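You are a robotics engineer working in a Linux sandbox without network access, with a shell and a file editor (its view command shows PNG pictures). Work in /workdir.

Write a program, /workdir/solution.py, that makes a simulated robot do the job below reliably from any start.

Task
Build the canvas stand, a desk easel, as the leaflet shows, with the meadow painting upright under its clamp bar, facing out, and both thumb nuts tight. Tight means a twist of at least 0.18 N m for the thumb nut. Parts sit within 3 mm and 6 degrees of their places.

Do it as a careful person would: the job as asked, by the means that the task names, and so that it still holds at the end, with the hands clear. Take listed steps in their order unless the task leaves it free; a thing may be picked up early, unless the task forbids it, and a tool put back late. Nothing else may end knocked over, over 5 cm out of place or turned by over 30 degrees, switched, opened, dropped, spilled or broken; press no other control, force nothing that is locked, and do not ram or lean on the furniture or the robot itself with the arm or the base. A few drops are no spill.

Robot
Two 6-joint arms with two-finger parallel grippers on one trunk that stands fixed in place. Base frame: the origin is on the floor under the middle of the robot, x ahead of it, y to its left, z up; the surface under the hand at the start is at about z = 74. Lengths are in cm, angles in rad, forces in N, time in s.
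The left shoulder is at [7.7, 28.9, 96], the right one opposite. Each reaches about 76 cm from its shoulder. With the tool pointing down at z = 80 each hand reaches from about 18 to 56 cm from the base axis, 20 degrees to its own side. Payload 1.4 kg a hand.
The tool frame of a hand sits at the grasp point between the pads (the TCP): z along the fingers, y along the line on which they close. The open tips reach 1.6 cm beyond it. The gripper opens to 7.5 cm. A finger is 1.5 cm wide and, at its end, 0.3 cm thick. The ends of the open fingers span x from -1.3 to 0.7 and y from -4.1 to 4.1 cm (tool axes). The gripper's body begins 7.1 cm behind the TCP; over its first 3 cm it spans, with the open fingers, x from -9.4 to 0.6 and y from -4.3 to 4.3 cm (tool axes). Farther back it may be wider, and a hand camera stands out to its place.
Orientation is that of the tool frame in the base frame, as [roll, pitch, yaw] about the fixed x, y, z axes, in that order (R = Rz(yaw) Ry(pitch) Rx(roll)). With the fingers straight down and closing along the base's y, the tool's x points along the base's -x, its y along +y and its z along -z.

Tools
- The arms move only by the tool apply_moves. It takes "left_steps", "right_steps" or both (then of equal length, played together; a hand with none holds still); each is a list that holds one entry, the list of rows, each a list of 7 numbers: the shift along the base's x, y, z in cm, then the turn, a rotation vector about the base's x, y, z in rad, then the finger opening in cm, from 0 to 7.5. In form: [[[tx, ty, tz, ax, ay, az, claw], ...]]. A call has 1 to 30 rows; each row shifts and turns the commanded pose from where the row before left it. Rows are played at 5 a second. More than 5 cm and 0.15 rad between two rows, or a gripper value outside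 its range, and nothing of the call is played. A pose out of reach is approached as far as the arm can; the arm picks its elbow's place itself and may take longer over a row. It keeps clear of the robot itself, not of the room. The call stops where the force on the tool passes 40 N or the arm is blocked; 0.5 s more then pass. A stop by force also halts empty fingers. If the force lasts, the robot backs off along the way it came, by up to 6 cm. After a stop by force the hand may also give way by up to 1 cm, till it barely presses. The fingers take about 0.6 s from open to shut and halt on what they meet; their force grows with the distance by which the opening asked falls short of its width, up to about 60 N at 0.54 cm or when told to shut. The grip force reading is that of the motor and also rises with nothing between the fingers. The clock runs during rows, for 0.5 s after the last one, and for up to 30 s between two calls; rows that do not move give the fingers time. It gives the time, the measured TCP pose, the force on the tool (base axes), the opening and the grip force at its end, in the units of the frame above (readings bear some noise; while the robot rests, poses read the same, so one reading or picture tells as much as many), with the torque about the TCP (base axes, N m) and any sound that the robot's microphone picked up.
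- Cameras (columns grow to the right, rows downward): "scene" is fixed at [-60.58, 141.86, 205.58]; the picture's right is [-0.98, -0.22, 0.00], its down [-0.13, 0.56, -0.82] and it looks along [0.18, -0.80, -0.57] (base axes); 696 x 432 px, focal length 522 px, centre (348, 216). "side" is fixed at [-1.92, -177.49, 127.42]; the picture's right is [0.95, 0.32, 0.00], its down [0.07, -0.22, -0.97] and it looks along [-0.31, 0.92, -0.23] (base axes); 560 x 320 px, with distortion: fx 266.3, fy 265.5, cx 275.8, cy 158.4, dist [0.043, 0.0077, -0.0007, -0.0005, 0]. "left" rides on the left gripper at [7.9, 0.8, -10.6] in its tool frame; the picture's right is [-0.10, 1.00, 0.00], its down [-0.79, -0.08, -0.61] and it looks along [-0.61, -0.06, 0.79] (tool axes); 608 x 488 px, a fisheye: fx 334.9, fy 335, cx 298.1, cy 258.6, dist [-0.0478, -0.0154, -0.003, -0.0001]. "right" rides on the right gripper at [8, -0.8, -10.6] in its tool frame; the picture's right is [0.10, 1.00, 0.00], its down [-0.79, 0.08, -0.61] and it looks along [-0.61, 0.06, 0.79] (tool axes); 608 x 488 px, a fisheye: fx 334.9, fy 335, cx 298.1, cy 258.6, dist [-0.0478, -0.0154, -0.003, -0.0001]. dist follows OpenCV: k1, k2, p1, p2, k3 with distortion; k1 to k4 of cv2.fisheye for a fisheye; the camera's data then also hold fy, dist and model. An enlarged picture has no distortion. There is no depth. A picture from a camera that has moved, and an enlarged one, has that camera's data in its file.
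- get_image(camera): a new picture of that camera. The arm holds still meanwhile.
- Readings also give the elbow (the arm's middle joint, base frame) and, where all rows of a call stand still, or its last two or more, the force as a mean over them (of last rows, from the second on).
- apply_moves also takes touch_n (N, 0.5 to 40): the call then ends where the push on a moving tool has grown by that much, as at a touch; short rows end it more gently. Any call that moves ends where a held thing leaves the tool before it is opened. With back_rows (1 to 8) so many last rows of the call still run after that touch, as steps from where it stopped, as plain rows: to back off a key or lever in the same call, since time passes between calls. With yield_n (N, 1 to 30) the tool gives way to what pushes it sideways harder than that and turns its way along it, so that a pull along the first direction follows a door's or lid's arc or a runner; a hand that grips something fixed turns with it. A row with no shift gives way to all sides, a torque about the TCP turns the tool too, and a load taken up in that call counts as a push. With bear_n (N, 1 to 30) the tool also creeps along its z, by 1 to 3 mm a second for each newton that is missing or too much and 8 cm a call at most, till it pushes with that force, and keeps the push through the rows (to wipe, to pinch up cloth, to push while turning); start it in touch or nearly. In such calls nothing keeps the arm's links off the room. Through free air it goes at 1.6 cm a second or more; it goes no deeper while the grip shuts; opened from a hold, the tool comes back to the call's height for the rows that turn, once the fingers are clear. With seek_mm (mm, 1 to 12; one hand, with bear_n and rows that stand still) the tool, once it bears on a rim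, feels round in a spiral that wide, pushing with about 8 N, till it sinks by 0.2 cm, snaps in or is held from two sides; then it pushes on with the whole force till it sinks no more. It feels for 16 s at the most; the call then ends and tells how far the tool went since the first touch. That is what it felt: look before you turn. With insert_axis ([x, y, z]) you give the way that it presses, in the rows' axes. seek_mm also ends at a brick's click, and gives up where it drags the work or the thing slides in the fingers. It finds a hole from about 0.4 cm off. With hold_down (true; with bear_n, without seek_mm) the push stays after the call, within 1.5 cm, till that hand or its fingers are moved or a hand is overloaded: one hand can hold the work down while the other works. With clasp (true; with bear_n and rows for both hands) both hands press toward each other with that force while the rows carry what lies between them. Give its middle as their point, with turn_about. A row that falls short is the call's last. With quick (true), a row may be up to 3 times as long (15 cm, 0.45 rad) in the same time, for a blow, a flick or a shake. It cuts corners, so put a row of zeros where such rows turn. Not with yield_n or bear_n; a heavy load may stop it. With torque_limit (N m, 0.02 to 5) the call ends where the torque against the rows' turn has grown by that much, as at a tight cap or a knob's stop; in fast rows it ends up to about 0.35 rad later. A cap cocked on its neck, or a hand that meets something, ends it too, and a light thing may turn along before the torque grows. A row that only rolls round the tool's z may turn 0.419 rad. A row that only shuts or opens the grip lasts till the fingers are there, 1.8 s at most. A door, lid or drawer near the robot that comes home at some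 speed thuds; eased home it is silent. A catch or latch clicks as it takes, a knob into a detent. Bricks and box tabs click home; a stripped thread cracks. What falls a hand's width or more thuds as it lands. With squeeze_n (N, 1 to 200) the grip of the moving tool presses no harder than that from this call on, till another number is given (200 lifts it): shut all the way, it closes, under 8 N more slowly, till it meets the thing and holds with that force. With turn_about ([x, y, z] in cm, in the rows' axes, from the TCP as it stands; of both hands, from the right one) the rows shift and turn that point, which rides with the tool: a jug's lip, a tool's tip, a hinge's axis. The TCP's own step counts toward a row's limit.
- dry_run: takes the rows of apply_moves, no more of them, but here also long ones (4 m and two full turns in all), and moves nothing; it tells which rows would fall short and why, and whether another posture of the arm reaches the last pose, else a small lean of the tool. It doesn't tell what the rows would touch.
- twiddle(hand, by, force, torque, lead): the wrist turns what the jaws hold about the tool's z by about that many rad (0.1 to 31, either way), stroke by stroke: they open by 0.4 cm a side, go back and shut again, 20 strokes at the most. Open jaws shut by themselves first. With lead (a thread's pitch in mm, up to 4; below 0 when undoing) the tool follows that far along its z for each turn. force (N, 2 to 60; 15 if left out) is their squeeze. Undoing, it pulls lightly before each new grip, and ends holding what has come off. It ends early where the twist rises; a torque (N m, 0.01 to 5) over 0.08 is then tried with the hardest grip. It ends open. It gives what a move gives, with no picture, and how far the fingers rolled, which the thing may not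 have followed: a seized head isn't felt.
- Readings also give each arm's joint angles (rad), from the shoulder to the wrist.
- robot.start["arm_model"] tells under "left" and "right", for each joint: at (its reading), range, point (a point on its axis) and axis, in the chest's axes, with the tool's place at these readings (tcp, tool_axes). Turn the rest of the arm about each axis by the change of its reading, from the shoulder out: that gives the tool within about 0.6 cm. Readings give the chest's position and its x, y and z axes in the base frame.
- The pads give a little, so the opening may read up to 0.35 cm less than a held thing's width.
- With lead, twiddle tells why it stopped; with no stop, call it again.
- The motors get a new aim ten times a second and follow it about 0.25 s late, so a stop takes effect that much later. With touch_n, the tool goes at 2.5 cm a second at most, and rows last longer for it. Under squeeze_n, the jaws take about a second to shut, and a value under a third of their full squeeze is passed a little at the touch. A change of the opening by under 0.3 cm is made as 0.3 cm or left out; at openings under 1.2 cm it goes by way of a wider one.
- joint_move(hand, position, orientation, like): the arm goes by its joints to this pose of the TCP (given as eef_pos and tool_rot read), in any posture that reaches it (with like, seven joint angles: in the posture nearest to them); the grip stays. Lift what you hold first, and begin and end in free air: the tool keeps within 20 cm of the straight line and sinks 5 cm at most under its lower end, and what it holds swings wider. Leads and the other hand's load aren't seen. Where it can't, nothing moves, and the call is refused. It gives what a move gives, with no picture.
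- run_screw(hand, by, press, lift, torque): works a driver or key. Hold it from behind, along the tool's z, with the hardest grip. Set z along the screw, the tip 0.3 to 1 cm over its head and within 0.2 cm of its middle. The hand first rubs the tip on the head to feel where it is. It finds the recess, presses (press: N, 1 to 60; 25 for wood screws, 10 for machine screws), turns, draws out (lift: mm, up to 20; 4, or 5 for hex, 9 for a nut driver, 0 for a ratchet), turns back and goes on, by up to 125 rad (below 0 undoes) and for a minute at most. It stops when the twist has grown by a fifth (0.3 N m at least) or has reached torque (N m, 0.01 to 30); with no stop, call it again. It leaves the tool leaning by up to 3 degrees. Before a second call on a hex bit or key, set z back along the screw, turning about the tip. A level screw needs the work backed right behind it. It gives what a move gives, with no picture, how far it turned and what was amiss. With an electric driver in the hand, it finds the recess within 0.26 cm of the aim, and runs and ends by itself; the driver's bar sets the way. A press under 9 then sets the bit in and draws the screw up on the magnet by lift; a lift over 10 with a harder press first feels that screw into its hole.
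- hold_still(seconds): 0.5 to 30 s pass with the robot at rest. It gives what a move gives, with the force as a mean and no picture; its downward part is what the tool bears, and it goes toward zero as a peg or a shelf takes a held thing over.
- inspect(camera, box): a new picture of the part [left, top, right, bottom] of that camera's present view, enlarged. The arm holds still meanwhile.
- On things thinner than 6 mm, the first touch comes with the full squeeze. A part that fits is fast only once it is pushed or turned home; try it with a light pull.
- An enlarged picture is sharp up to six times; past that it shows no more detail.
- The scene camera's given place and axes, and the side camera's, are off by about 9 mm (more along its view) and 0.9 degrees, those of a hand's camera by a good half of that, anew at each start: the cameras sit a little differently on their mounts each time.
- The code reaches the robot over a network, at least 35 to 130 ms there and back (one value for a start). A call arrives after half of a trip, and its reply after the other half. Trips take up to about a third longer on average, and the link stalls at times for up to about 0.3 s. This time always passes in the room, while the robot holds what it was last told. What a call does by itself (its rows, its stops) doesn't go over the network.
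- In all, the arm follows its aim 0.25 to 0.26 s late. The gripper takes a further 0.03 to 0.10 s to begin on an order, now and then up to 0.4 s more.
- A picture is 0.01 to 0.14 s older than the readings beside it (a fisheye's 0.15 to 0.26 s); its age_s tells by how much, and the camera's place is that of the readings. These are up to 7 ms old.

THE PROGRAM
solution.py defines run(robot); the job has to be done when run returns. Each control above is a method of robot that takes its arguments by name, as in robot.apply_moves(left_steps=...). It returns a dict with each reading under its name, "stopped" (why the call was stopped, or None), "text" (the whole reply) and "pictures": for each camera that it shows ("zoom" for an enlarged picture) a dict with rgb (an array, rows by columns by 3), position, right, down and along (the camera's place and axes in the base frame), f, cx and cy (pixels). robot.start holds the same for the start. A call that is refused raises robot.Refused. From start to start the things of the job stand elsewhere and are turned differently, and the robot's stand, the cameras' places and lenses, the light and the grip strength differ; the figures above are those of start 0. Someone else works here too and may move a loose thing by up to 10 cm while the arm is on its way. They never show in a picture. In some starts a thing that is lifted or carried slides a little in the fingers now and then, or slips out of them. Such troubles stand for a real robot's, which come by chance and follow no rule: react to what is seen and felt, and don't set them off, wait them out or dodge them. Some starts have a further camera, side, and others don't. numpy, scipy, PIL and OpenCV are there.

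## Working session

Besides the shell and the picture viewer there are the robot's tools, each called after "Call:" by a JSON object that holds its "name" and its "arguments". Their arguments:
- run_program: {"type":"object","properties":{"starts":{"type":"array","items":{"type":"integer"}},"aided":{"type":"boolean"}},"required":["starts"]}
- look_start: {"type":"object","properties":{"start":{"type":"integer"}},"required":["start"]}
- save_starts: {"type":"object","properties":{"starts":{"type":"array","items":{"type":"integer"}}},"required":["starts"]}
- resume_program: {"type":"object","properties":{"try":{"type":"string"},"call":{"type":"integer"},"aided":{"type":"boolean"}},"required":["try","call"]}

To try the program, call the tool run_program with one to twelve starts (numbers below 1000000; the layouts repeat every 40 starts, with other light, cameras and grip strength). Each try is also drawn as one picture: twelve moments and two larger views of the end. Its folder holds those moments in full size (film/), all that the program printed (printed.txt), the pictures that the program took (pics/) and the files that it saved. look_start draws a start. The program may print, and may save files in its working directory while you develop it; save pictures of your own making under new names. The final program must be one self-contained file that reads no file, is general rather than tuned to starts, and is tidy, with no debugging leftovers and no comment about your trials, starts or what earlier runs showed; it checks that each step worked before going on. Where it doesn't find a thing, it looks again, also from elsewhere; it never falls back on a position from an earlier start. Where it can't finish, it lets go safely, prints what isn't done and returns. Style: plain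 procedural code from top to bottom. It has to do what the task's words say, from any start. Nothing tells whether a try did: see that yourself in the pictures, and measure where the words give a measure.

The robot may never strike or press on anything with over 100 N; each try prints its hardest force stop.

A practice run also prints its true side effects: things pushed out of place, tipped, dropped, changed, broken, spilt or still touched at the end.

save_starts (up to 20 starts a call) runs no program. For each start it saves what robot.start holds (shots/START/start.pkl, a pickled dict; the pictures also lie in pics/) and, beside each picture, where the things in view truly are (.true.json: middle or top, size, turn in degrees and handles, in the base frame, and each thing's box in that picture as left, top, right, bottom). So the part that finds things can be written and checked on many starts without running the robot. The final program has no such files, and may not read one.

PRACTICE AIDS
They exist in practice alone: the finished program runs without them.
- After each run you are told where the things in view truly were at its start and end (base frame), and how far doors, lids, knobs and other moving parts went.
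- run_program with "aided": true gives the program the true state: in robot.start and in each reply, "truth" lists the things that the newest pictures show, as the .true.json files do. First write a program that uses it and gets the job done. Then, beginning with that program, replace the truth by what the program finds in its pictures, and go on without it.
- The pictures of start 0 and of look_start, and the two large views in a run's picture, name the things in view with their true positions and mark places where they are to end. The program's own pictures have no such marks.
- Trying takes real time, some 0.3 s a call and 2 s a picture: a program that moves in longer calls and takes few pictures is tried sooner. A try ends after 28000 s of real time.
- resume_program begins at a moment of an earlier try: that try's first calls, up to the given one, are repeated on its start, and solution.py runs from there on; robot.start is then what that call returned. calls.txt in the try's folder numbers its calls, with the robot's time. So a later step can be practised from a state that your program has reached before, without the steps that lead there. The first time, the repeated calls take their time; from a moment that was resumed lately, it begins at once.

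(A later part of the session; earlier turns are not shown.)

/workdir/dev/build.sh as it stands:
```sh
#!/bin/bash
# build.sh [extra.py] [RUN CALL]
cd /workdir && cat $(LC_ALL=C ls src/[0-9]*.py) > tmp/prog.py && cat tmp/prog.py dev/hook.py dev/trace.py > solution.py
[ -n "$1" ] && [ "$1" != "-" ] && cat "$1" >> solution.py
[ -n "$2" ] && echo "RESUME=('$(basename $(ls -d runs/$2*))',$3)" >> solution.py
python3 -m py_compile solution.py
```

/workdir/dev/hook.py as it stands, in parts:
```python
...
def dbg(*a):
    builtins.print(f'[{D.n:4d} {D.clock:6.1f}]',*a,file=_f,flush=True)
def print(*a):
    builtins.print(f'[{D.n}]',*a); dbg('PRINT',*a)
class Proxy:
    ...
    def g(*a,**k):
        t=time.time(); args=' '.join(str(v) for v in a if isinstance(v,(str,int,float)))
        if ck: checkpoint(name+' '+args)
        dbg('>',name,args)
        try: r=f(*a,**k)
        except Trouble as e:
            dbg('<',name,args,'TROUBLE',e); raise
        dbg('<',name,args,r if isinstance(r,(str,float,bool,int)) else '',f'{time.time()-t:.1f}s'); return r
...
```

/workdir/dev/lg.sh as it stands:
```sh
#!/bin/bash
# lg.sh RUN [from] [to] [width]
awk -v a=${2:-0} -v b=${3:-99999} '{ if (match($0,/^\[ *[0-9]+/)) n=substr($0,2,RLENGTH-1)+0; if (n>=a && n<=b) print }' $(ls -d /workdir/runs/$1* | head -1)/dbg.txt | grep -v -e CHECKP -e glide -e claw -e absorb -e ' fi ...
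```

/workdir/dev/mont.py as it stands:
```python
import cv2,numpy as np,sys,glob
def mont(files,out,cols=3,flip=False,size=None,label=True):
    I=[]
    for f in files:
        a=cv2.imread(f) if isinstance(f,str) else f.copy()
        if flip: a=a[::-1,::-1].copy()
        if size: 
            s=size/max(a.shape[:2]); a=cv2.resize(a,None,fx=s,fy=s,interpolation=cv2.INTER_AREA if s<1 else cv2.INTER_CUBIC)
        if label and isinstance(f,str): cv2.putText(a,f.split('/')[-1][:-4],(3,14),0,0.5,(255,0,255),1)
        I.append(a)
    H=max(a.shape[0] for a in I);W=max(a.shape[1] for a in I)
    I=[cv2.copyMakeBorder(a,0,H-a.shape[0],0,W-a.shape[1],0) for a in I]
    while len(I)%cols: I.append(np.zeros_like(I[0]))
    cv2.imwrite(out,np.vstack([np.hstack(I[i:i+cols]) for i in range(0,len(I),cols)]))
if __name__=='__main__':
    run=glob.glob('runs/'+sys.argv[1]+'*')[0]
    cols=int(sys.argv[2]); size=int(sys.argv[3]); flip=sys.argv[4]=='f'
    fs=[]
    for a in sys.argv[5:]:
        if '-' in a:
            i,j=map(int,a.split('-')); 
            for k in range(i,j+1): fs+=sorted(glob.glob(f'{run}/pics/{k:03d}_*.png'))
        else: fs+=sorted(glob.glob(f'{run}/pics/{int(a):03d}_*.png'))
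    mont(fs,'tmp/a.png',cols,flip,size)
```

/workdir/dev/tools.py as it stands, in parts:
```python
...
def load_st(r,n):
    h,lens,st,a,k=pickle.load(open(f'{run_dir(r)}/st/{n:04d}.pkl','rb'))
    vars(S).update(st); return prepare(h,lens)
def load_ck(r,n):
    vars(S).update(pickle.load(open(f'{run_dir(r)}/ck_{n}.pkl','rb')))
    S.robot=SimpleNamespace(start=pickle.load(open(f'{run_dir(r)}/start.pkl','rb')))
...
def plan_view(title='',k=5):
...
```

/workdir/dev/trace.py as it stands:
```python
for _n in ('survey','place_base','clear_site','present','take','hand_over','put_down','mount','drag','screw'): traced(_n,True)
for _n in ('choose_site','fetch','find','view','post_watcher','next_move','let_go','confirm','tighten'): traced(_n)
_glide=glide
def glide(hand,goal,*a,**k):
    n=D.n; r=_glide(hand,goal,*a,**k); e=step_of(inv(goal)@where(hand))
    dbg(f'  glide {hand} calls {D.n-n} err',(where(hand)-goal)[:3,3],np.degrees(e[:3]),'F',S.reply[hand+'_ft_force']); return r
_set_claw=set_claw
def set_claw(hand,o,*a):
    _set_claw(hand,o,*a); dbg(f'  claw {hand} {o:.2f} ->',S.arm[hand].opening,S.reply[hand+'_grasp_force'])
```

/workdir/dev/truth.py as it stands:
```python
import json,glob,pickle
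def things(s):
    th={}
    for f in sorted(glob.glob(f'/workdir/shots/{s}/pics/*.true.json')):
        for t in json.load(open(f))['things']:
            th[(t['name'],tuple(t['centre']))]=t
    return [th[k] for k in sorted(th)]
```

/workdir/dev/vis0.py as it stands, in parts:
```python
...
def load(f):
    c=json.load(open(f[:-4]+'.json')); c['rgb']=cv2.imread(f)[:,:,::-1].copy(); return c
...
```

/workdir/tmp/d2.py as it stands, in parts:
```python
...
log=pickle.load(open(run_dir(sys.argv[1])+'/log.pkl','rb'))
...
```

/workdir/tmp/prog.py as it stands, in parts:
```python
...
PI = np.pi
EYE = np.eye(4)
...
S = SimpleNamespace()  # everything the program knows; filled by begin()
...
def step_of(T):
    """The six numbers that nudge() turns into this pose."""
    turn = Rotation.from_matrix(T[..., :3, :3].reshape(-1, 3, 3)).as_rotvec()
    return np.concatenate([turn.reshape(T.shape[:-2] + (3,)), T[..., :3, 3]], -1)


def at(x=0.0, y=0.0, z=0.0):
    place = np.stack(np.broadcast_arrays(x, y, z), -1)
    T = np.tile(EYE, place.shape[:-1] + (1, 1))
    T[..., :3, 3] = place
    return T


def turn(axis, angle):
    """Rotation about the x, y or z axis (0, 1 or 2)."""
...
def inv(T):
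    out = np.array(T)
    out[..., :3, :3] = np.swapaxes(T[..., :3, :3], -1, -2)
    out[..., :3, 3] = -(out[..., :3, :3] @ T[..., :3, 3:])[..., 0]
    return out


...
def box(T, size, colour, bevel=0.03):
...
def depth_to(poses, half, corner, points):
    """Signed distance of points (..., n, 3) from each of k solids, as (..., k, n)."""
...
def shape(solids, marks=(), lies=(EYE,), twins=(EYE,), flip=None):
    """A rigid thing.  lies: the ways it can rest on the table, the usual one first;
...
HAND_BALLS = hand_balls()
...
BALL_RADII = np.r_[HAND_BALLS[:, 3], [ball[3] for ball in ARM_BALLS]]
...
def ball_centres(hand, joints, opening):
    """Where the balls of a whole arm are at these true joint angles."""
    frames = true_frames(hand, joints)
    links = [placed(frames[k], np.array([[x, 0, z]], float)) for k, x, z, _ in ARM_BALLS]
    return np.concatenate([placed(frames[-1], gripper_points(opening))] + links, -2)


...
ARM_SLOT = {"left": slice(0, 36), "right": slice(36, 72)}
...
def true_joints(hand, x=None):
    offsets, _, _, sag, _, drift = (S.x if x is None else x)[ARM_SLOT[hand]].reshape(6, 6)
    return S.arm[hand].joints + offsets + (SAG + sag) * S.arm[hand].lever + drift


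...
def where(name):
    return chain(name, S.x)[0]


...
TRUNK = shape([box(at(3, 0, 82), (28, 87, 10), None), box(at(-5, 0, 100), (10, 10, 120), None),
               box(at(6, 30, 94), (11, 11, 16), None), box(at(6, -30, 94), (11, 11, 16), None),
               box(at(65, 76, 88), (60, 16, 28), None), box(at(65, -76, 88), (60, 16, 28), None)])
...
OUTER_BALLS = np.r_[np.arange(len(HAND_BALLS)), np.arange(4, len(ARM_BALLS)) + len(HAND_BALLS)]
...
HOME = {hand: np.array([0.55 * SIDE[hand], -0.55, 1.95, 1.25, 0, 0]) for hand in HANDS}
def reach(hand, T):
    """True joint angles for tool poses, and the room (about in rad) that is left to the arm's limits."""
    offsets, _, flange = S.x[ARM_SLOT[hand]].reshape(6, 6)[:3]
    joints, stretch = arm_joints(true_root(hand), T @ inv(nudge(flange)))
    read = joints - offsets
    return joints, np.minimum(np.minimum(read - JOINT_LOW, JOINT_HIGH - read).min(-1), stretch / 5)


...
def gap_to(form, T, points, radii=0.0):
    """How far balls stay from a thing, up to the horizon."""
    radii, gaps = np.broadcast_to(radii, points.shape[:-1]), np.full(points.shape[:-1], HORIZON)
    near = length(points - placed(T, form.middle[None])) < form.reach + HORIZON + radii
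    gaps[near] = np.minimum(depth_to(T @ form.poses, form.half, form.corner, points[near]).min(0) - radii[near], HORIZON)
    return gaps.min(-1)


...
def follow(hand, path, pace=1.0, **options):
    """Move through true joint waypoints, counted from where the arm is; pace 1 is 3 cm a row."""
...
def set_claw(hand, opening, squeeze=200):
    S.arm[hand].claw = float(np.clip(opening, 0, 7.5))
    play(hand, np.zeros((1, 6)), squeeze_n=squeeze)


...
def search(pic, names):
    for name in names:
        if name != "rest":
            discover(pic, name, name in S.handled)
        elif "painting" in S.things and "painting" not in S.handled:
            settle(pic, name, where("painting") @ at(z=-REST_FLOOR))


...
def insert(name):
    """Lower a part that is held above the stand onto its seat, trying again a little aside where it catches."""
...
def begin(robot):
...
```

```bash
cd /workdir; python3 - <<'E'
import pickle,glob,collections,re
for f in sorted(glob.glob('runs/02[0-4]*/log.pkl')):
    c=collections.defaultdict(list)
    for n,name,kw,rep in pickle.load(open(f,'rb')):
        for l in rep['text'].split('\n'):
            if re.match(r'^(clock|left_|right_|chest|taken)',l) or 'joints allow' in l or 'times; it has' in l: continue
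            m=re.search(r'\(row \d+: ([^;]*);',l)
            k=re.sub(r'[-\d.]+','#',m.group(1) if m else l)[:110]
            c[k].append(n)
    print(f)
    for k,v in c.items(): print('   ',len(v),k,v[:6])
E
```

```text
runs/020_start0/log.pkl
    4 fingers rolled: # [980, 983, 986, 989]
    4 strokes: # [980, 983, 986, 989]
    2 stopped: the twist at the wrist rose to the torque asked for [980, 983]
runs/021_start0/log.pkl
    1 stopped in row # (left hand): the torque grew by the amount asked; the commanded pose is now the measured one [1071]
runs/022_start14/log.pkl
runs/022_start15/log.pkl
runs/023_start14/log.pkl
runs/023_start15/log.pkl
    2 stopped in row # (left hand): the held thing left the tool; the commanded pose is now the measured one [108, 1440]
    1 the arm would meet the other arm [327]
    3 stopped in row # (right hand): the force on the tool changed by as much as was asked; the commanded pose now l [600, 635, 649]
    1 stopped in row # (left hand): the torque grew by the amount asked; the commanded pose is now the measured one [1414]
runs/024_start1/log.pkl
    53 the arm would meet the robot's body [192, 194, 195, 196, 198, 199]
runs/024_start14/log.pkl
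    1 stopped in row # (left hand): the force on the tool changed by as much as was asked; the commanded pose now li [412]
    1 stopped in row # (right hand): the torque grew by the amount asked; the commanded pose is now the measured one [658]
    1 stopped in row # (right hand): the held thing left the tool; the commanded pose is now the measured one [840]
runs/024_start16/log.pkl
    3 the arm would meet the other arm [570, 571, 572]
runs/024_start17/log.pkl
    167 stops so far: #, the hardest at # N [89, 90, 91, 92, 93, 95]
    3 stopped in row # (left hand): the force on the tool passed its limit at # N (the readings are from after the s [89, 95, 101]
runs/024_start6/log.pkl
    1 stopped in row # (right hand): the force on the tool changed by as much as was asked; the commanded pose now l [177]
    2 the right forearm leant on something, up to # N [393, 394]
    12 the arm would meet the robot's body [394, 395, 396, 397, 410, 411]
    7 the arm would meet the other arm [398, 414, 415, 416, 433, 434]
    20 the right upper arm leant on something, up to # N [558, 559, 570, 573, 597, 600]
    1 heard: thud [677]
    19 stops so far: #, the hardest at # N [1026, 1028, 1029, 1031, 1032, 1034]
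    1 stopped in row # (right hand): the force on the tool passed its limit at # N (the readings are from after the  [1026]
runs/024_start8/log.pkl
    1 stopped in row # (right hand): the force on the tool changed by as much as was asked; the commanded pose now l [195]
    2 stopped in row # (right hand): the torque grew by the amount asked; the commanded pose is now the measured one [614, 708]
```

View /workdir/start0/pics/000_scene.png

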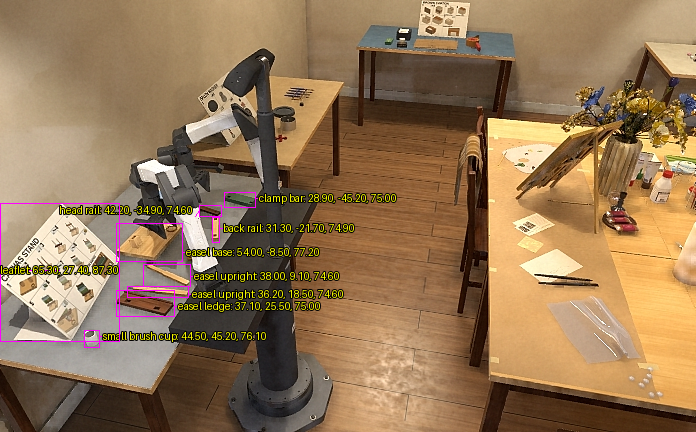

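```bash
cd /workdir; cat > tmp/probe_guard.py <<'E'
def _run(robot):
    begin(robot)
    rng=np.random.default_rng(1); out=[]
    follow('left',[HOME['left']])
    hand='right'; t0=time.time()
    TR=shape([box(at(3, 0, 82), (28, 87, 10), None)])
    N=400000
    place=rng.uniform((14,-55,74.5),(32,30,92),(N,3))
    T=at(*place.T)@turn(2,rng.uniform(-PI,PI,N))@turn(1,PI-rng.uniform(0,1.3,N))@turn(2,rng.uniform(-PI,PI,N))
    j,room=reach(hand,T); T,j=T[room>0.1],j[room>0.1]
    via=at(8,0,6)@T; ok=reach(hand,via)[1]>0.1; T,j,via=T[ok],j[ok],via[ok]
    T,j,via=T[:20000],j[:20000],via[:20000]
    c=ball_centres(hand,j,7.5)[:,OUTER_BALLS]; g=gap_to(TRUNK,EYE,c,BALL_RADII[OUTER_BALLS])
    pick=np.nonzero((g>-1.5)&(g<3.9))[0][:1200]
    here=where(hand)
    for i,k in enumerate(pick):
        if i==700:
            set_claw(hand,3.0)
        poses=np.array([here,via[k],T[k]])
        steps=np.hstack([np.diff(poses[:,:3,3],axis=0),step_of(poses[1:]@inv(poses[:-1]))[:,:3]])
        try: rep=robot.dry_run(right_steps=[[[float(v) for v in (*s,S.arm[hand].claw)] for s in steps]])
        except Exception as e: rep={'text':'ERR '+str(e)}
        out.append((T[k],j[k],S.arm[hand].claw,g[k],rep['text']))
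        if i<4: dbg(rep['text'])
        if time.time()-t0>500: break
    pickle.dump(out,open('guard.pkl','wb'))
E
bash dev/build.sh tmp/probe_guard.py
```

```text
(no output)
```

Call:
{"name": "run_program", "arguments": {"starts": [1], "aided": true}}

```text
start 1: the program ran to its end; ended at 54 s after 1202 calls; force stops 0; side effects: none; picture: runs/025_start1/film.png
truly, at the start (base frame, cm): easel base middle [47.0, -7.3, 77.2], turned -97.0 degrees; easel upright middle [49.0, 10.0, 74.6], turned -100.0 degrees; easel upright middle [44.8, 18.1, 74.6], turned -82.0 degrees; easel ledge middle [21.9, 25.5, 75.0], turned 89.0 degrees; back rail middle [26.4, -19.9, 74.9], turned -22.0 degrees; clamp bar middle [32.0, -29.0, 75.0], turned 0.0 degrees; head rail middle [32.3, -41.3, 74.6], turned 152.0 degrees; poppy meadow painting middle [53.0, -33.2, 81.3], turned -80.0 degrees; small brush cup middle [51.4, 34.1, 76.1], turned -89.0 degrees; thumb nut middle [28.6, 23.5, 74.7], turned -38.0 degrees; thumb nut middle [33.3, -1.6, 74.7], turned 122.0 degrees; canvas rest middle [53.0, -33.2, 75.4], turned -80.0 degrees
truly, at the end (base frame, cm): easel base middle [47.0, -7.3, 77.2], turned -97.0 degrees; easel upright middle [49.0, 10.0, 74.6], turned -100.0 degrees; easel upright middle [44.8, 18.1, 74.6], turned -82.0 degrees; easel ledge middle [21.9, 25.5, 75.0], turned 89.0 degrees; back rail middle [26.4, -19.9, 74.9], turned -22.0 degrees; clamp bar middle [32.0, -29.0, 75.0], turned 0.0 degrees; head rail middle [32.3, -41.3, 74.6], turned 152.0 degrees; poppy meadow painting middle [53.0, -33.2, 81.3], turned -80.0 degrees; small brush cup middle [51.4, 34.1, 76.1], turned -89.0 degrees; thumb nut middle [28.6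, 23.5, 74.7], turned -38.0 degrees; thumb nut middle [33.3, -1.6, 74.7], turned 122.0 degrees; canvas rest middle [53.0, -33.2, 75.4], turned -80.0 degrees
calls 1202 clock 34.5 real 114
```

```bash
cd /workdir; head -20 runs/025_start1/dbg.txt | cut -c1-400; python3 - <<'E'
import sys; sys.path.insert(0,'dev')
from tools import *
import re,collections
o=pickle.load(open('runs/025_start1/guard.pkl','rb'))
c=collections.Counter(re.sub(r'[-\d.]+','#',t[4])[:200] for t in o)
for k,v in c.most_common(12): print(v,k)
E
```

```text
[   2    3.2] every row is in reach
[   3    3.2] every row is in reach
[   4    3.2] every row is in reach
[   5    3.2] right hand would fall short: row 1, 2 (row 1: joint 4 at its end (1 is at the shoulder); short by 33.1 cm and 1.606 rad; no clear posture reaches the last pose from here; it does with the tool turned by [0.052, 0.07, -0.244] rad about the base axes)
[ 702   34.5]   claw right 3.00 -> 3.0 0.0
[1202   34.5] CHECKPOINT end 
1068 every row is in reach
88 right hand would fall short: row # (row #: the arm would meet the robot's body; short by # cm and # rad; no clear posture reaches the last pose from here; it does with the tool turned by [#, #, #] rad
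13 right hand would fall short: row # (row #: the arm would meet the robot's body; short by # cm and # rad; no clear posture reaches the last pose from here)
10 right hand would fall short: row #, # (row #: joint # at its end (# is at the shoulder); short by # cm and # rad; another posture of the arm reaches the last pose)
8 right hand would fall short: row #, # (row #: joint # at its end (# is at the shoulder); short by # cm and # rad; no clear posture reaches the last pose from here; it does with the tool turned by [#, 
8 right hand would fall short: row # (row #: joint # at its end (# is at the shoulder); short by # cm and # rad; another posture of the arm reaches the last pose)
2 right hand would fall short: row # (row #: the arm would meet the robot's body; short by # cm and # rad; another posture of the arm reaches the last pose)
1 right hand would fall short: row # (row #: the arm would meet the other arm; short by # cm and # rad; no clear posture reaches the last pose from here; it does with the tool turned by [#, #, #] rad ab
1 right hand would fall short: row #, # (row #: the arm would meet the robot's body; short by # cm and # rad; no clear posture reaches the last pose from here; it does with the tool turned by [#, #, #] 
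1 right hand would fall short: row #, # (row #: the arm would meet the robot's body; short by # cm and # rad; another posture of the arm reaches the last pose)
```

```bash
cd /workdir; cat > tmp/g1.py <<'E'
import sys; sys.path.insert(0,'dev')
from tools import *
import re,collections
o=pickle.load(open('runs/025_start1/guard.pkl','rb'))
G.begin(SimpleNamespace(start=pickle.load(open('runs/025_start1/start.pkl','rb'))))
rows=[]
for T,j,claw,g,t in o:
    if 'every row' in t: bad=0
    elif "robot's body" in t and re.search(r'short: row 2 ',t): bad=1
    else: continue
    c=ball_centres('right',j,claw); d=depth_to(TRUNK.poses[:4],TRUNK.half[:4],TRUNK.corner[:4],c)-BALL_RADII
    d[:,len(HAND_BALLS):len(HAND_BALLS)+4]=99
    s,b=np.unravel_index(d.argmin(),d.shape)
    rows.append((bad,d.min(),s,b,*c[b],claw))
r=np.array(rows)
for lo in np.arange(-2,4.5,0.5):
    m=(r[:,1]>=lo)&(r[:,1]<lo+.5); print(lo,m.sum(),r[m,0].sum())
b=r[r[:,0]==1]; print(b[np.argsort(-b[:,1])][:25].round(1))
print(len(HAND_BALLS))
E
python3 tmp/g1.py
```

```text
-2.0 4 3.0
-1.5 89 51.0
-1.0 120 35.0
-0.5 104 11.0
0.0 110 2.0
0.5 114 0.0
1.0 110 0.0
1.5 97 0.0
2.0 99 0.0
2.5 85 0.0
3.0 110 0.0
3.5 66 0.0
4.0 20 0.0
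[[  1.    0.5   3.   59.   13.2 -31.4  94.8   7.5]
 [  1.    0.5   0.   52.   18.7 -37.5  81.5   7.5]
 [  1.   -0.    0.   58.   11.7 -44.7  85.4   7.5]
 [  1.   -0.1   3.   89.   13.3 -33.7  95.1   3. ]
 [  1.   -0.2   0.   60.   18.1 -41.7  80.4   7.5]
 [  1.   -0.3   3.   58.   12.5 -25.   94.3   7.5]
 [  1.   -0.3   0.   53.   18.  -23.4  83.8   7.5]
 [  1.   -0.3   0.   72.   11.1 -44.5  86.    7.5]
 [  1.   -0.4   0.   26.   16.8 -37.5  87.1   3. ]
 [  1.   -0.4   0.   10.   11.  -43.3  77.2   7.5]
 [  1.   -0.4   0.   60.   17.9 -39.1  86.2   7.5]
 [  1.   -0.5   3.   89.   12.9 -26.2  93.4   7.5]
 [  1.   -0.5   0.   59.   17.8 -28.5  85.3   7.5]
 [  1.   -0.5   0.   89.   18.4   1.7  86.    3. ]
 [  1.   -0.5   0.   53.   17.7  -1.6  84.2   7.5]
 [  1.   -0.5   0.   63.   10.4  -7.6  87.8   3. ]
 [  1.   -0.5   0.    5.   16.6  11.5  84.3   7.5]
 [  1.   -0.6   0.   54.   16.9 -44.2  79.6   7.5]
 [  1.   -0.6   3.   89.   12.8 -26.3  96.4   3. ]
 [  1.   -0.6   0.   63.   17.7 -11.8  87.2   7.5]
 [  1.   -0.6   0.   89.   18.3 -21.7  83.9   7.5]
 [  1.   -0.6   3.  101.   13.4 -30.7 103.9   3. ]
 [  1.   -0.6   0.   35.   17.    0.1  86.3   7.5]
 [  1.   -0.6   0.   59.   17.6 -18.4  85.4   7.5]
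 [  1.   -0.6   0.   89.   18.3 -15.2  80.6   3. ]]
90
```

```bash
cd /workdir; python3 - <<'E'
import sys; sys.path.insert(0,'dev')
from tools import *
import re
pic=load_st('024_start1',197)
h='right'
for j,lab in ((true_joints(h),'true'),):
    c=ball_centres(h,j,7.0); print(lab,gap_to(TRUNK,EYE,c[OUTER_BALLS],BALL_RADII[OUTER_BALLS]))
print(S.x[ARM_SLOT[h]].reshape(6,6))
x=S.x.copy(); S.x[:72]=0
c=ball_centres(h,S.arm[h].joints,7.0); print('read',gap_to(TRUNK,EYE,c[OUTER_BALLS],BALL_RADII[OUTER_BALLS]))
for n,name,kw,rep in pickle.load(open('runs/024_start6/log.pkl','rb')):
    for l in rep['text'].split('\n'):
        if 'leant' in l or 'would meet' in l or 'thud' in l: print(n,l[:170])
E
```

```text
true 0.7964292026440098
[[-0.024  0.014 -0.009 -0.013  0.031 -0.002]
 [-0.005 -0.018 -0.003  0.201  0.005  0.104]
 [ 0.005  0.     0.001  0.079 -0.02   0.002]
 [ 0.     0.    -0.    -0.     0.001 -0.   ]
 [ 0.002 -0.003 -0.003  0.352 -0.424 -1.278]
 [ 0.    -0.001 -0.002 -0.004 -0.002 -0.   ]]
read -0.5822602693489332
393 the right forearm leant on something, up to 8 N
394 right hand out of reach, approached as far as the arm can: row 27 (row 27: the arm would meet the robot's body; short by 0.1 cm and 0.0 rad)
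394 the right forearm leant on something, up to 6 N
395 right hand out of reach, approached as far as the arm can: row 1 (row 1: the arm would meet the robot's body; short by 0.6 cm and 0.0 rad)
396 right hand out of reach, approached as far as the arm can: row 1 (row 1: the arm would meet the robot's body; short by 0.3 cm and 0.0 rad)
397 right hand out of reach, approached as far as the arm can: row 1 (row 1: the arm would meet the robot's body; short by 0.3 cm and 0.0 rad)
398 right hand out of reach, approached as far as the arm can: row 2 (row 2: the arm would meet the other arm; short by 0.4 cm and 0.0 rad)
410 right hand out of reach, approached as far as the arm can: row 25 (row 25: the arm would meet the robot's body; short by 0.3 cm and 0.0 rad)
411 right hand out of reach, approached as far as the arm can: row 1 (row 1: the arm would meet the robot's body; short by 0.7 cm and 0.0 rad)
412 right hand out of reach, approached as far as the arm can: row 1 (row 1: the arm would meet the robot's body; short by 0.3 cm and 0.0 rad)
413 right hand out of reach, approached as far as the arm can: row 1 (row 1: the arm would meet the robot's body; short by 0.3 cm and 0.0 rad)
414 right hand out of reach, approached as far as the arm can: row 1 (row 1: the arm would meet the other arm; short by 0.4 cm and 0.0 rad)
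415 right hand out of reach, approached as far as the arm can: row 1 (row 1: the arm would meet the other arm; short by 0.5 cm and 0.0 rad)
416 right hand out of reach, approached as far as the arm can: row 1 (row 1: the arm would meet the other arm; short by 0.3 cm and 0.0 rad)
429 right hand out of reach, approached as far as the arm can: row 22 (row 22: the arm would meet the robot's body; short by 0.3 cm and 0.0 rad)
430 right hand out of reach, approached as far as the arm can: row 1 (row 1: the arm would meet the robot's body; short by 0.7 cm and 0.0 rad)
431 right hand out of reach, approached as far as the arm can: row 1 (row 1: the arm would meet the robot's body; short by 0.3 cm and 0.0 rad)
432 right hand out of reach, approached as far as the arm can: row 1 (row 1: the arm would meet the robot's body; short by 0.3 cm and 0.0 rad)
433 right hand out of reach, approached as far as the arm can: row 1 (row 1: the arm would meet the other arm; short by 0.4 cm and 0.0 rad)
434 right hand out of reach, approached as far as the arm can: row 1 (row 1: the arm would meet the other arm; short by 0.4 cm and 0.0 rad)
435 right hand out of reach, approached as far as the arm can: row 1 (row 1: the arm would meet the other arm; short by 0.4 cm and 0.0 rad)
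558 the right upper arm leant on something, up to 20 N
559 the right upper arm leant on something, up to 20 N
570 the right upper arm leant on something, up to 9 N
573 the right upper arm leant on something, up to 4 N
597 the right upper arm leant on something, up to 6 N
600 the right upper arm leant on something, up to 6 N
601 the right upper arm leant on something, up to 6 N
602 the right upper arm leant on something, up to 10 N
627 the right upper arm leant on something, up to 10 N
630 the right upper arm leant on something, up to 21 N
631 the right upper arm leant on something, up to 15 N
632 the right upper arm leant on something, up to 17 N
633 the right upper arm leant on something, up to 10 N
643 the right upper arm leant on something, up to 18 N
644 the right upper arm leant on something, up to 22 N
645 the right upper arm leant on something, up to 8 N
647 the right upper arm leant on something, up to 14 N
648 the right upper arm leant on something, up to 19 N
649 the right upper arm leant on something, up to 9 N
650 the right upper arm leant on something, up to 4 N
677 heard: thud
```

```bash
cd /workdir; bash dev/lg.sh 024_start6 340 700 | grep -v -e line_up -e '   sink' | cut -c1-130 | head -120
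```

```text
[ 340  540.2]    after sink [-0.1  -0.18 -0.11 -0.1  -0.03 -0.06]
[ 343  545.9] < mount back rail  120.3s
[ 343  545.9] > mount painting
[ 343  545.9] > take right painting 125
[ 367  596.3] < post_watcher painting True 11.9s
[ 381  609.2]    after sink [ 0.02 -0.01  0.01  0.02 -0.03  0.09]
[ 384  613.6] > confirm painting 0.0
[ 384  613.6] > view 
[ 387  616.8] < view   2.9s
[ 387  616.8] < confirm painting 0.0 True 2.9s
[ 387  616.8] < mount painting  79.2s
[ 387  616.8] > mount clamp bar
[ 387  616.8] > drag clamp bar
[ 402  646.0] < drag clamp bar  25.1s
[ 402  646.0] > drag clamp bar
[ 418  672.0] < drag clamp bar  21.8s
[ 418  672.0] > view 
[ 421  679.0] < view   4.7s
[ 421  679.0] > drag clamp bar
[ 437  703.4] < drag clamp bar  18.7s
[ 437  703.4] > drag clamp bar
[ 453  742.3] < drag clamp bar  39.5s
[ 453  742.3] > view 
[ 456  749.0] < view   4.7s
[ 456  749.0] > drag clamp bar
[ 470  779.4] < drag clamp bar  24.2s
[ 470  779.4] > view 
[ 473  786.1] < view   4.5s
[ 473  786.1] > drag clamp bar
[ 486  816.8] < drag clamp bar  21.7s
[ 486  816.8] > view 
[ 489  822.8] < view   4.3s
[ 489  822.8] > drag clamp bar
[ 503  855.0] < drag clamp bar  28.7s
[ 503  855.0] > view 
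[ 506  863.4] < view   5.8s
[ 506  863.4] > drag clamp bar
[ 519  894.5] < drag clamp bar  24.0s
[ 519  894.5] > drag clamp bar
[ 533  923.5] < drag clamp bar  27.1s
[ 533  923.5] > drag clamp bar
[ 547  952.8] < drag clamp bar  20.7s
[ 547  952.8] < mount clamp bar TROUBLE no suitable grip was found for the clamp bar
[ 547  952.8] PRINT Setback: no suitable grip was found for the clamp bar.
[ 548  957.6] > mount clamp bar
[ 548  957.6] > view 
[ 551  961.9] < view   3.6s
[ 551  961.9] > drag clamp bar
[ 565  992.0] < drag clamp bar  41.3s
[ 565  992.0] > view 
[ 568  999.2] < view   11.6s
[ 568  999.2] > drag clamp bar
[ 581 1031.1] < drag clamp bar  55.3s
[ 581 1031.1] > drag clamp bar
[ 595 1065.1] < drag clamp bar  56.7s
[ 595 1065.1] > drag clamp bar
[ 609 1098.0] < drag clamp bar  58.9s
[ 609 1098.0] > drag clamp bar
[ 622 1128.4] < drag clamp bar  56.8s
[ 622 1128.4] > view 
[ 625 1136.4] < view   11.7s
[ 625 1136.4] > drag clamp bar
[ 639 1168.8] < drag clamp bar  55.7s
[ 639 1168.8] > take right clamp bar 85
[ 655 1205.6] < post_watcher clamp bar True 15.6s
[ 676 1230.0]    after sink [ 0.08 -0.07 -0.55  0.08 -0.08 -0.49]
[ 679 1236.9] > confirm clamp bar 0.0
[ 679 1236.9] > view 
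[ 682 1245.4] < view   15.6s
[ 682 1245.4] > view 
[ 685 1249.4] < view   9.9s
[ 685 1249.4] > view 
[ 688 1255.9] < view   13.3s
[ 688 1255.9] > view 
[ 691 1263.1] < view   16.0s
[ 691 1263.1] < confirm clamp bar 0.0 False 54.8s
[ 691 1263.1] < mount clamp bar TROUBLE the clamp bar did not stay on its place
[ 691 1263.1] PRINT Setback: the clamp bar did not stay on its place.
[ 691 1263.1] > view 
[ 694 1269.5] < view   14.1s
[ 694 1269.5] > view 
[ 697 1276.0] < view   14.0s
[ 697 1276.0] > view 
[ 700 1284.4] < view   18.5s
[ 700 1284.4] > view 
```

```bash
cd /workdir; cat tmp/v1.py; ls runs/024_start6/ck_* | sed 's/.*ck_//; s/.pkl//' | sort -n | tr '\n' ' '; python3 tmp/v1.py 024_start6 32 387 402 437 453 470 503 533 551 581 609 639
```

```text
import sys; sys.path.insert(0,'/workdir/dev')
from tools import *
ims=[]
for n in sys.argv[2:]:
    load_ck(sys.argv[1],int(n)); ims.append(plan_view(n,4))
cv2.imwrite('/workdir/tmp/a.png',np.hstack(ims))
0 32 41 50 60 69 80 90 100 120 139 148 166 189 199 208 219 239 283 299 343 367 387 402 421 437 456 473 489 506 519 533 548 551 568 581 595 609 625 639 655 1053 Traceback (most recent call last):
  File "/workdir/tmp/v1.py", line 5, in <module>
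    load_ck(sys.argv[1],int(n)); ims.append(plan_view(n,4))
    ~~~~~~~^^^^^^^^^^^^^^^^^^^^
  File "/workdir/dev/tools.py", line 41, in load_ck
    vars(S).update(pickle.load(open(f'{run_dir(r)}/ck_{n}.pkl','rb')))
                               ~~~~^^^^^^^^^^^^^^^^^^^^^^^^^^^^^^^^^
FileNotFoundError: [Errno 2] No such file or directory: '/workdir/runs/024_start6/ck_453.pkl'
```

View /workdir/tmp/a.png

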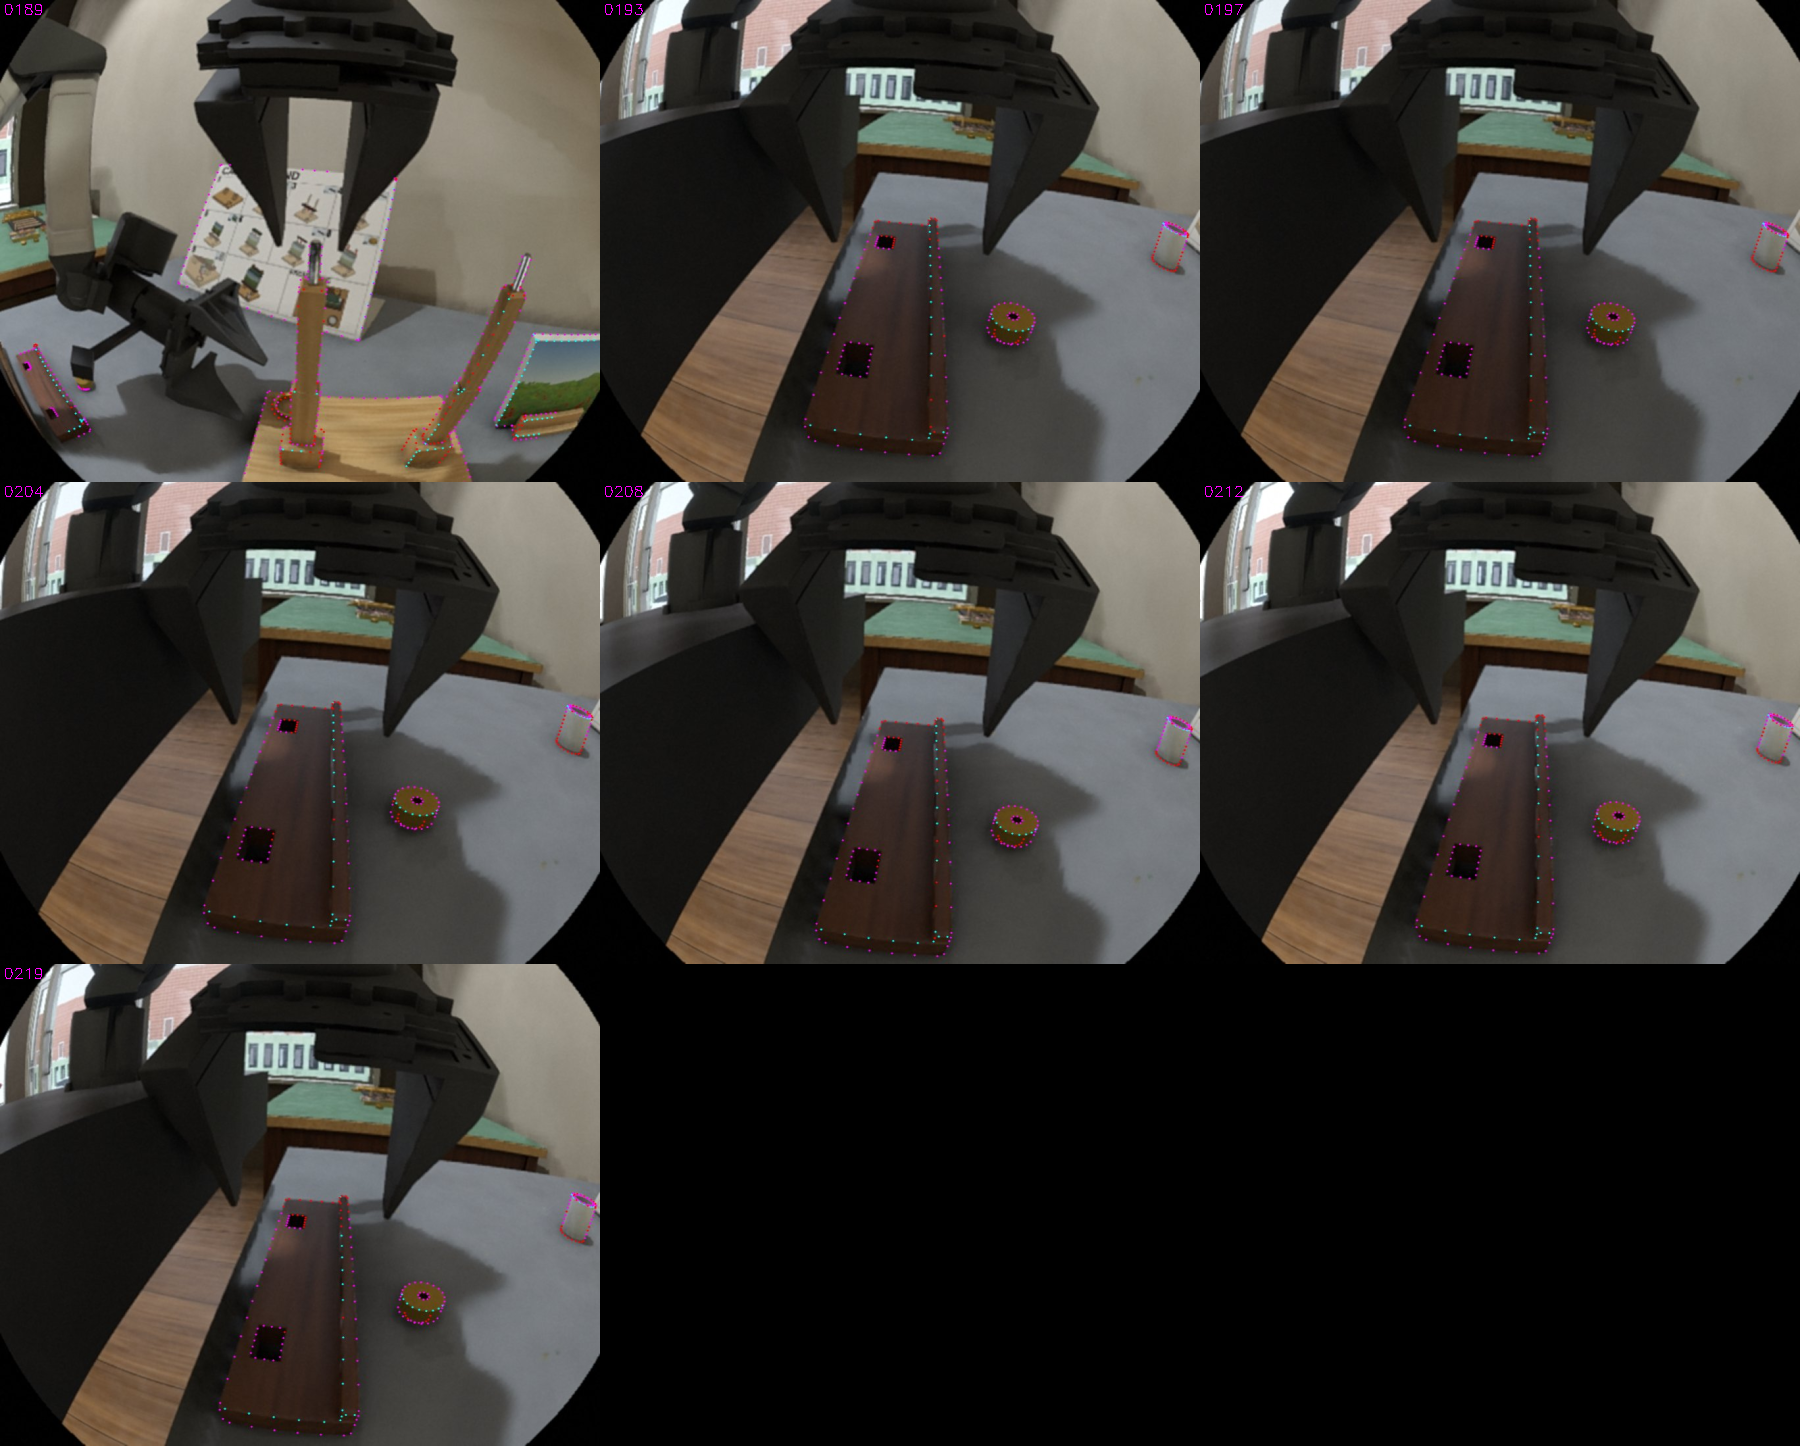

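```bash
cd /workdir; cat > tmp/v1.py <<'E'
import sys; sys.path.insert(0,'/workdir/dev')
from tools import *
ims=[]
for n in sys.argv[2:]:
    load_ck(sys.argv[1],int(n)); ims.append(plan_view(n,3))
while len(ims)%4 and len(ims)>4: ims.append(0*ims[0])
cv2.imwrite('/workdir/tmp/b.png',np.vstack([np.hstack(ims[k:k+4]) for k in range(0,len(ims),4)]))
E
python3 tmp/v1.py 024_start6 32 387 402 437 456 473 506 533 551 581 609 639 && echo ok
```

```text
ok
```

View /workdir/tmp/b.png

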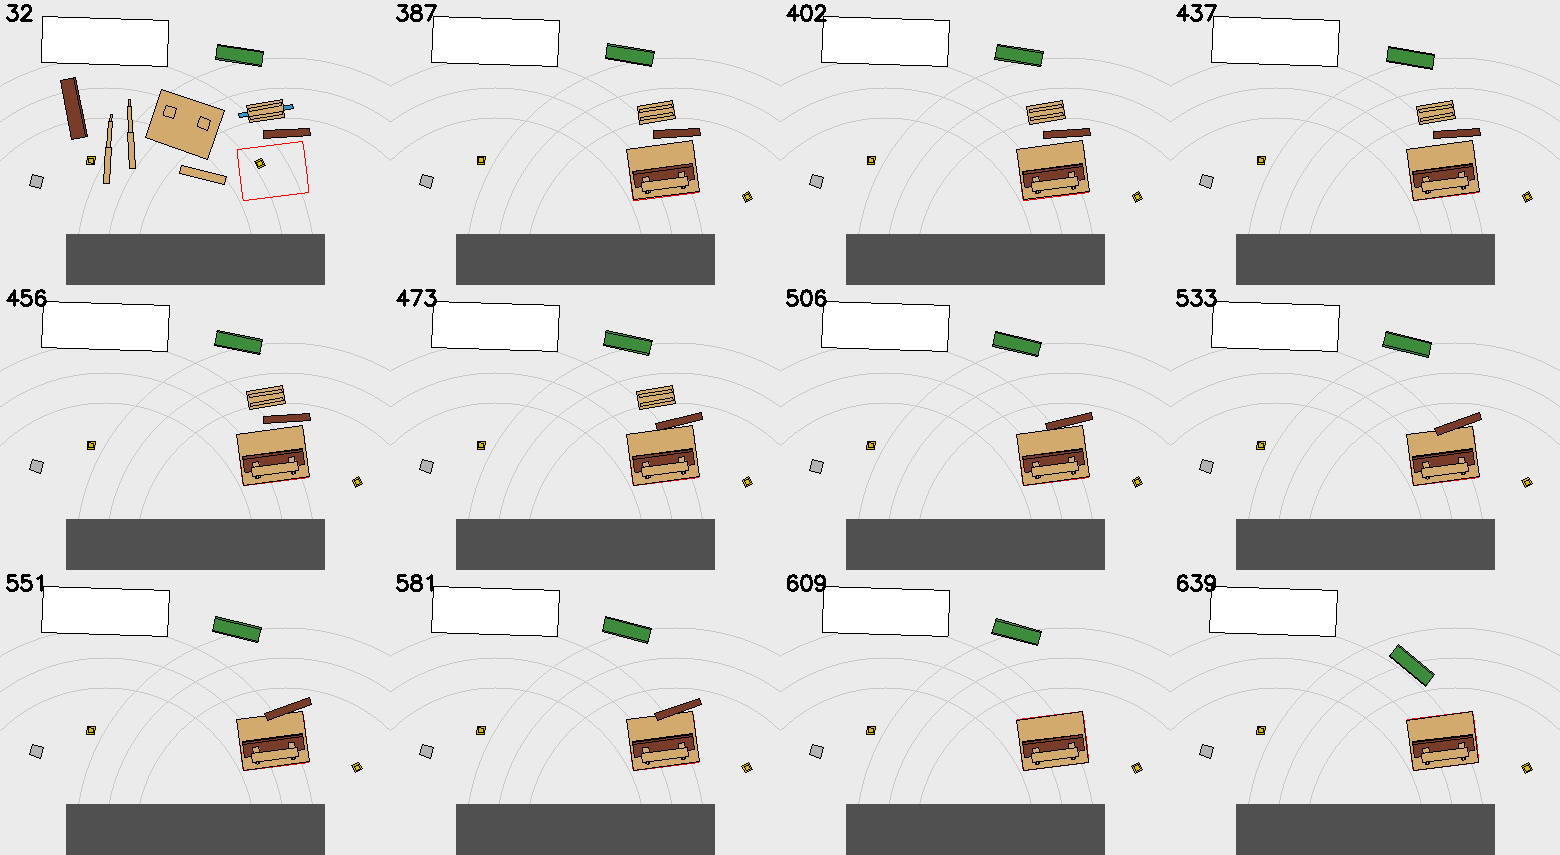

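```bash
cd /workdir; cat tmp/d2.py; python3 - <<'E'
import pickle,numpy as np
for n,name,kw,rep in pickle.load(open('runs/024_start6/log.pkl','rb')):
    if (387<n<=403 or 437<n<=470) and name=='apply_moves':
        h='left' if 'left_steps' in kw else 'right'
        print(n,h,len(kw[h+'_steps'][0]),rep[h+'_eef_pos'],np.round(rep[h+'_joint angles'],2).tolist(),rep[h+'_ft_force'],'bear' if 'bear_n' in kw else '')
E
```

```text
import sys,pickle; sys.path.insert(0,'/workdir/dev')
from tools import *
log=pickle.load(open(run_dir(sys.argv[1])+'/log.pkl','rb'))
for n,name,kw,rep in log:
    if int(sys.argv[2])<=n<=int(sys.argv[3]) and name=='apply_moves':
        h='left' if 'left_steps' in kw else 'right'; r=np.array(kw[h+'_steps'][0])
        tr=[(t['name'][-9:],t['centre'],t['yaw']) for t in (rep.get('truth') or []) if len(sys.argv)>4 and sys.argv[4] in t['name']]
        print(n,h[0],len(r),r[:,:3].sum(0).round(1),r[-1,6].round(1),{k:v for k,v in kw.items() if 'steps' not in k and k!='insert_axis'},rep[h+'_eef_pos'],rep[h+'_ft_force'],(rep['stopped'] or '')[:60],tr)
388 right 1 [34.63, -26.39, 102.33] [-0.01, -0.09, 0.0, 1.75, 1.24, 1.57, 1.15] [1.5, -1.2, 1.0] 
389 right 27 [75.11, -17.55, 81.76] [0.2, 1.23, 0.0, 0.91, 0.02, 1.43, -1.24] [1.3, 0.6, 0.7] 
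391 right 1 [75.11, -17.55, 81.75] [0.2, 1.23, 0.0, 0.91, 0.02, 1.43, -1.24] [-2.7, -0.4, 0.9] 
392 right 9 [75.31, -17.31, 78.51] [0.2, 1.31, 0.0, 0.9, -0.05, 1.41, -1.24] [-1.0, -0.2, 0.6] 
393 right 8 [75.59, -17.21, 77.98] [0.2, 1.33, 0.0, 0.88, -0.08, 1.42, -1.24] [-8.4, -2.2, 3.2] bear
394 right 30 [65.6, -11.15, 75.78] [0.38, 1.13, 0.0, 1.58, -0.68, 1.62, -1.16] [6.1, -1.3, 2.8] bear
395 right 12 [65.55, -11.12, 75.74] [0.38, 1.13, 0.0, 1.58, -0.69, 1.62, -1.16] [5.4, -1.5, 4.3] bear
396 right 20 [65.54, -11.08, 75.71] [0.38, 1.13, 0.0, 1.58, -0.69, 1.62, -1.16] [5.5, -2.3, 1.9] bear
397 right 20 [65.53, -11.07, 75.72] [0.38, 1.13, 0.0, 1.58, -0.69, 1.62, -1.16] [5.9, -2.1, 2.9] bear
398 right 9 [65.1, -10.88, 75.87] [0.39, 1.1, 0.0, 1.59, -0.65, 1.61, -1.16] [6.0, 0.3, 0.6] 
399 right 9 [63.63, -10.69, 78.73] [0.39, 0.96, 0.0, 1.64, -0.46, 1.58, -1.14] [1.7, 0.3, -1.6] 
400 right 3 [63.54, -10.63, 81.08] [0.39, 0.9, 0.0, 1.65, -0.4, 1.58, -1.14] [2.5, 0.0, -2.1] 
401 right 1 [63.5, -10.64, 81.03] [0.39, 0.9, 0.0, 1.65, -0.39, 1.57, -1.14] [1.1, 0.3, -1.8] 
403 right 1 [63.51, -10.63, 81.07] [0.39, 0.9, 0.0, 1.65, -0.39, 1.57, -1.14] [1.4, 0.4, -2.1] 
438 right 1 [66.59, -11.69, 76.63] [0.38, 1.16, 0.0, 1.57, -0.8, 1.64, -1.27] [4.0, -3.5, 4.6] 
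439 left 26 [21.82, 39.77, 105.84] [-0.56, -0.57, 0.0, 1.94, 1.26, 1.57, 0.02] [0.4, -0.3, -0.5] 
440 right 11 [72.27, -16.21, 78.29] [0.21, 1.25, 0.0, 0.9, 0.17, 1.36, -1.15] [-5.8, -1.0, 1.3] 
441 right 9 [74.46, -17.0, 82.13] [0.21, 1.2, 0.0, 0.93, 0.03, 1.44, -1.15] [0.1, -0.3, 1.3] 
443 right 1 [74.45, -16.95, 82.08] [0.21, 1.2, 0.0, 0.93, 0.04, 1.44, -1.15] [-5.5, -1.6, 1.2] 
444 right 10 [74.68, -16.92, 78.59] [0.22, 1.29, 0.0, 0.92, -0.04, 1.45, -1.15] [-0.7, 0.1, 1.4] 
445 right 2 [74.6, -16.78, 78.28] [0.22, 1.29, 0.0, 0.92, -0.05, 1.45, -1.15] [-7.3, -2.5, 2.1] 
446 right 8 [75.0, -16.72, 78.04] [0.22, 1.31, 0.0, 0.91, -0.09, 1.45, -1.15] [-5.7, -1.2, 3.7] bear
447 right 30 [62.36, -9.68, 75.74] [0.44, 1.06, 0.0, 1.7, -0.72, 1.67, -1.1] [6.1, -1.0, 5.9] bear
448 right 15 [54.66, -5.24, 75.75] [0.61, 0.97, 0.0, 1.95, -0.87, 1.81, -0.96] [4.8, -0.6, 4.1] bear
449 right 4 [53.1, -4.68, 75.72] [0.63, 0.95, 0.0, 2.01, -0.91, 1.79, -0.99] [7.5, -1.0, 3.9] bear
450 right 9 [51.29, -5.45, 78.36] [0.63, 0.77, 0.0, 2.06, -0.67, 1.78, -0.91] [1.8, 0.3, -2.8] 
451 right 3 [51.24, -5.43, 81.13] [0.63, 0.68, 0.0, 2.07, -0.58, 1.78, -0.91] [1.4, 0.6, -1.6] 
452 right 1 [51.14, -5.48, 81.11] [0.63, 0.68, 0.0, 2.07, -0.58, 1.78, -0.91] [1.7, 0.2, -1.7] 
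454 right 1 [51.13, -5.5, 81.04] [0.63, 0.68, 0.0, 2.07, -0.58, 1.78, -0.91] [0.2, 0.5, -0.7] 
455 right 14 [59.19, -17.48, 96.78] [0.23, 0.66, 0.0, 1.08, 0.74, 1.53, -0.16] [-2.6, 0.1, -1.2] 
457 right 1 [59.04, -17.4, 96.46] [0.23, 0.66, 0.0, 1.09, 0.74, 1.53, -0.16] [3.1, 1.2, 0.6] 
458 right 15 [74.28, -17.44, 82.05] [0.15, 1.18, 0.0, 1.01, -0.09, 1.67, 0.94] [0.7, 0.2, 1.3] 
460 right 1 [74.34, -17.48, 82.08] [0.15, 1.18, 0.0, 1.01, -0.09, 1.67, 0.95] [-4.1, -0.5, 0.8] 
461 right 10 [74.11, -17.59, 78.08] [0.15, 1.26, 0.0, 1.01, -0.16, 1.67, 0.95] [-4.5, -0.3, 2.2] 
462 right 2 [74.47, -17.42, 78.27] [0.16, 1.27, 0.0, 1.0, -0.17, 1.67, 0.95] [-3.0, -0.8, 0.6] 
463 right 8 [74.89, -17.32, 77.8] [0.16, 1.3, 0.0, 0.98, -0.21, 1.67, 0.95] [-3.3, -0.9, 3.0] bear
464 right 30 [62.12, -7.03, 75.61] [0.43, 1.07, 0.0, 1.7, -0.74, 1.95, 1.13] [4.6, -4.0, 5.4] bear
465 right 15 [55.35, -1.8, 75.54] [0.6, 1.0, 0.0, 1.88, -0.82, 2.1, 1.25] [2.3, -4.4, 6.5] bear
466 right 4 [53.83, -1.28, 75.6] [0.63, 0.98, 0.0, 1.93, -0.85, 2.11, 1.26] [5.0, -0.2, 2.7] bear
467 right 9 [52.15, -1.43, 78.6] [0.64, 0.81, 0.0, 1.98, -0.62, 2.08, 1.24] [2.5, 0.9, -2.1] 
468 right 3 [52.1, -1.41, 80.95] [0.64, 0.73, 0.0, 1.99, -0.55, 2.08, 1.24] [1.4, 1.5, -0.6] 
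469 right 1 [52.09, -1.39, 80.9] [0.64, 0.73, 0.0, 1.98, -0.54, 2.07, 1.24] [-0.1, -0.3, -1.7] 
```

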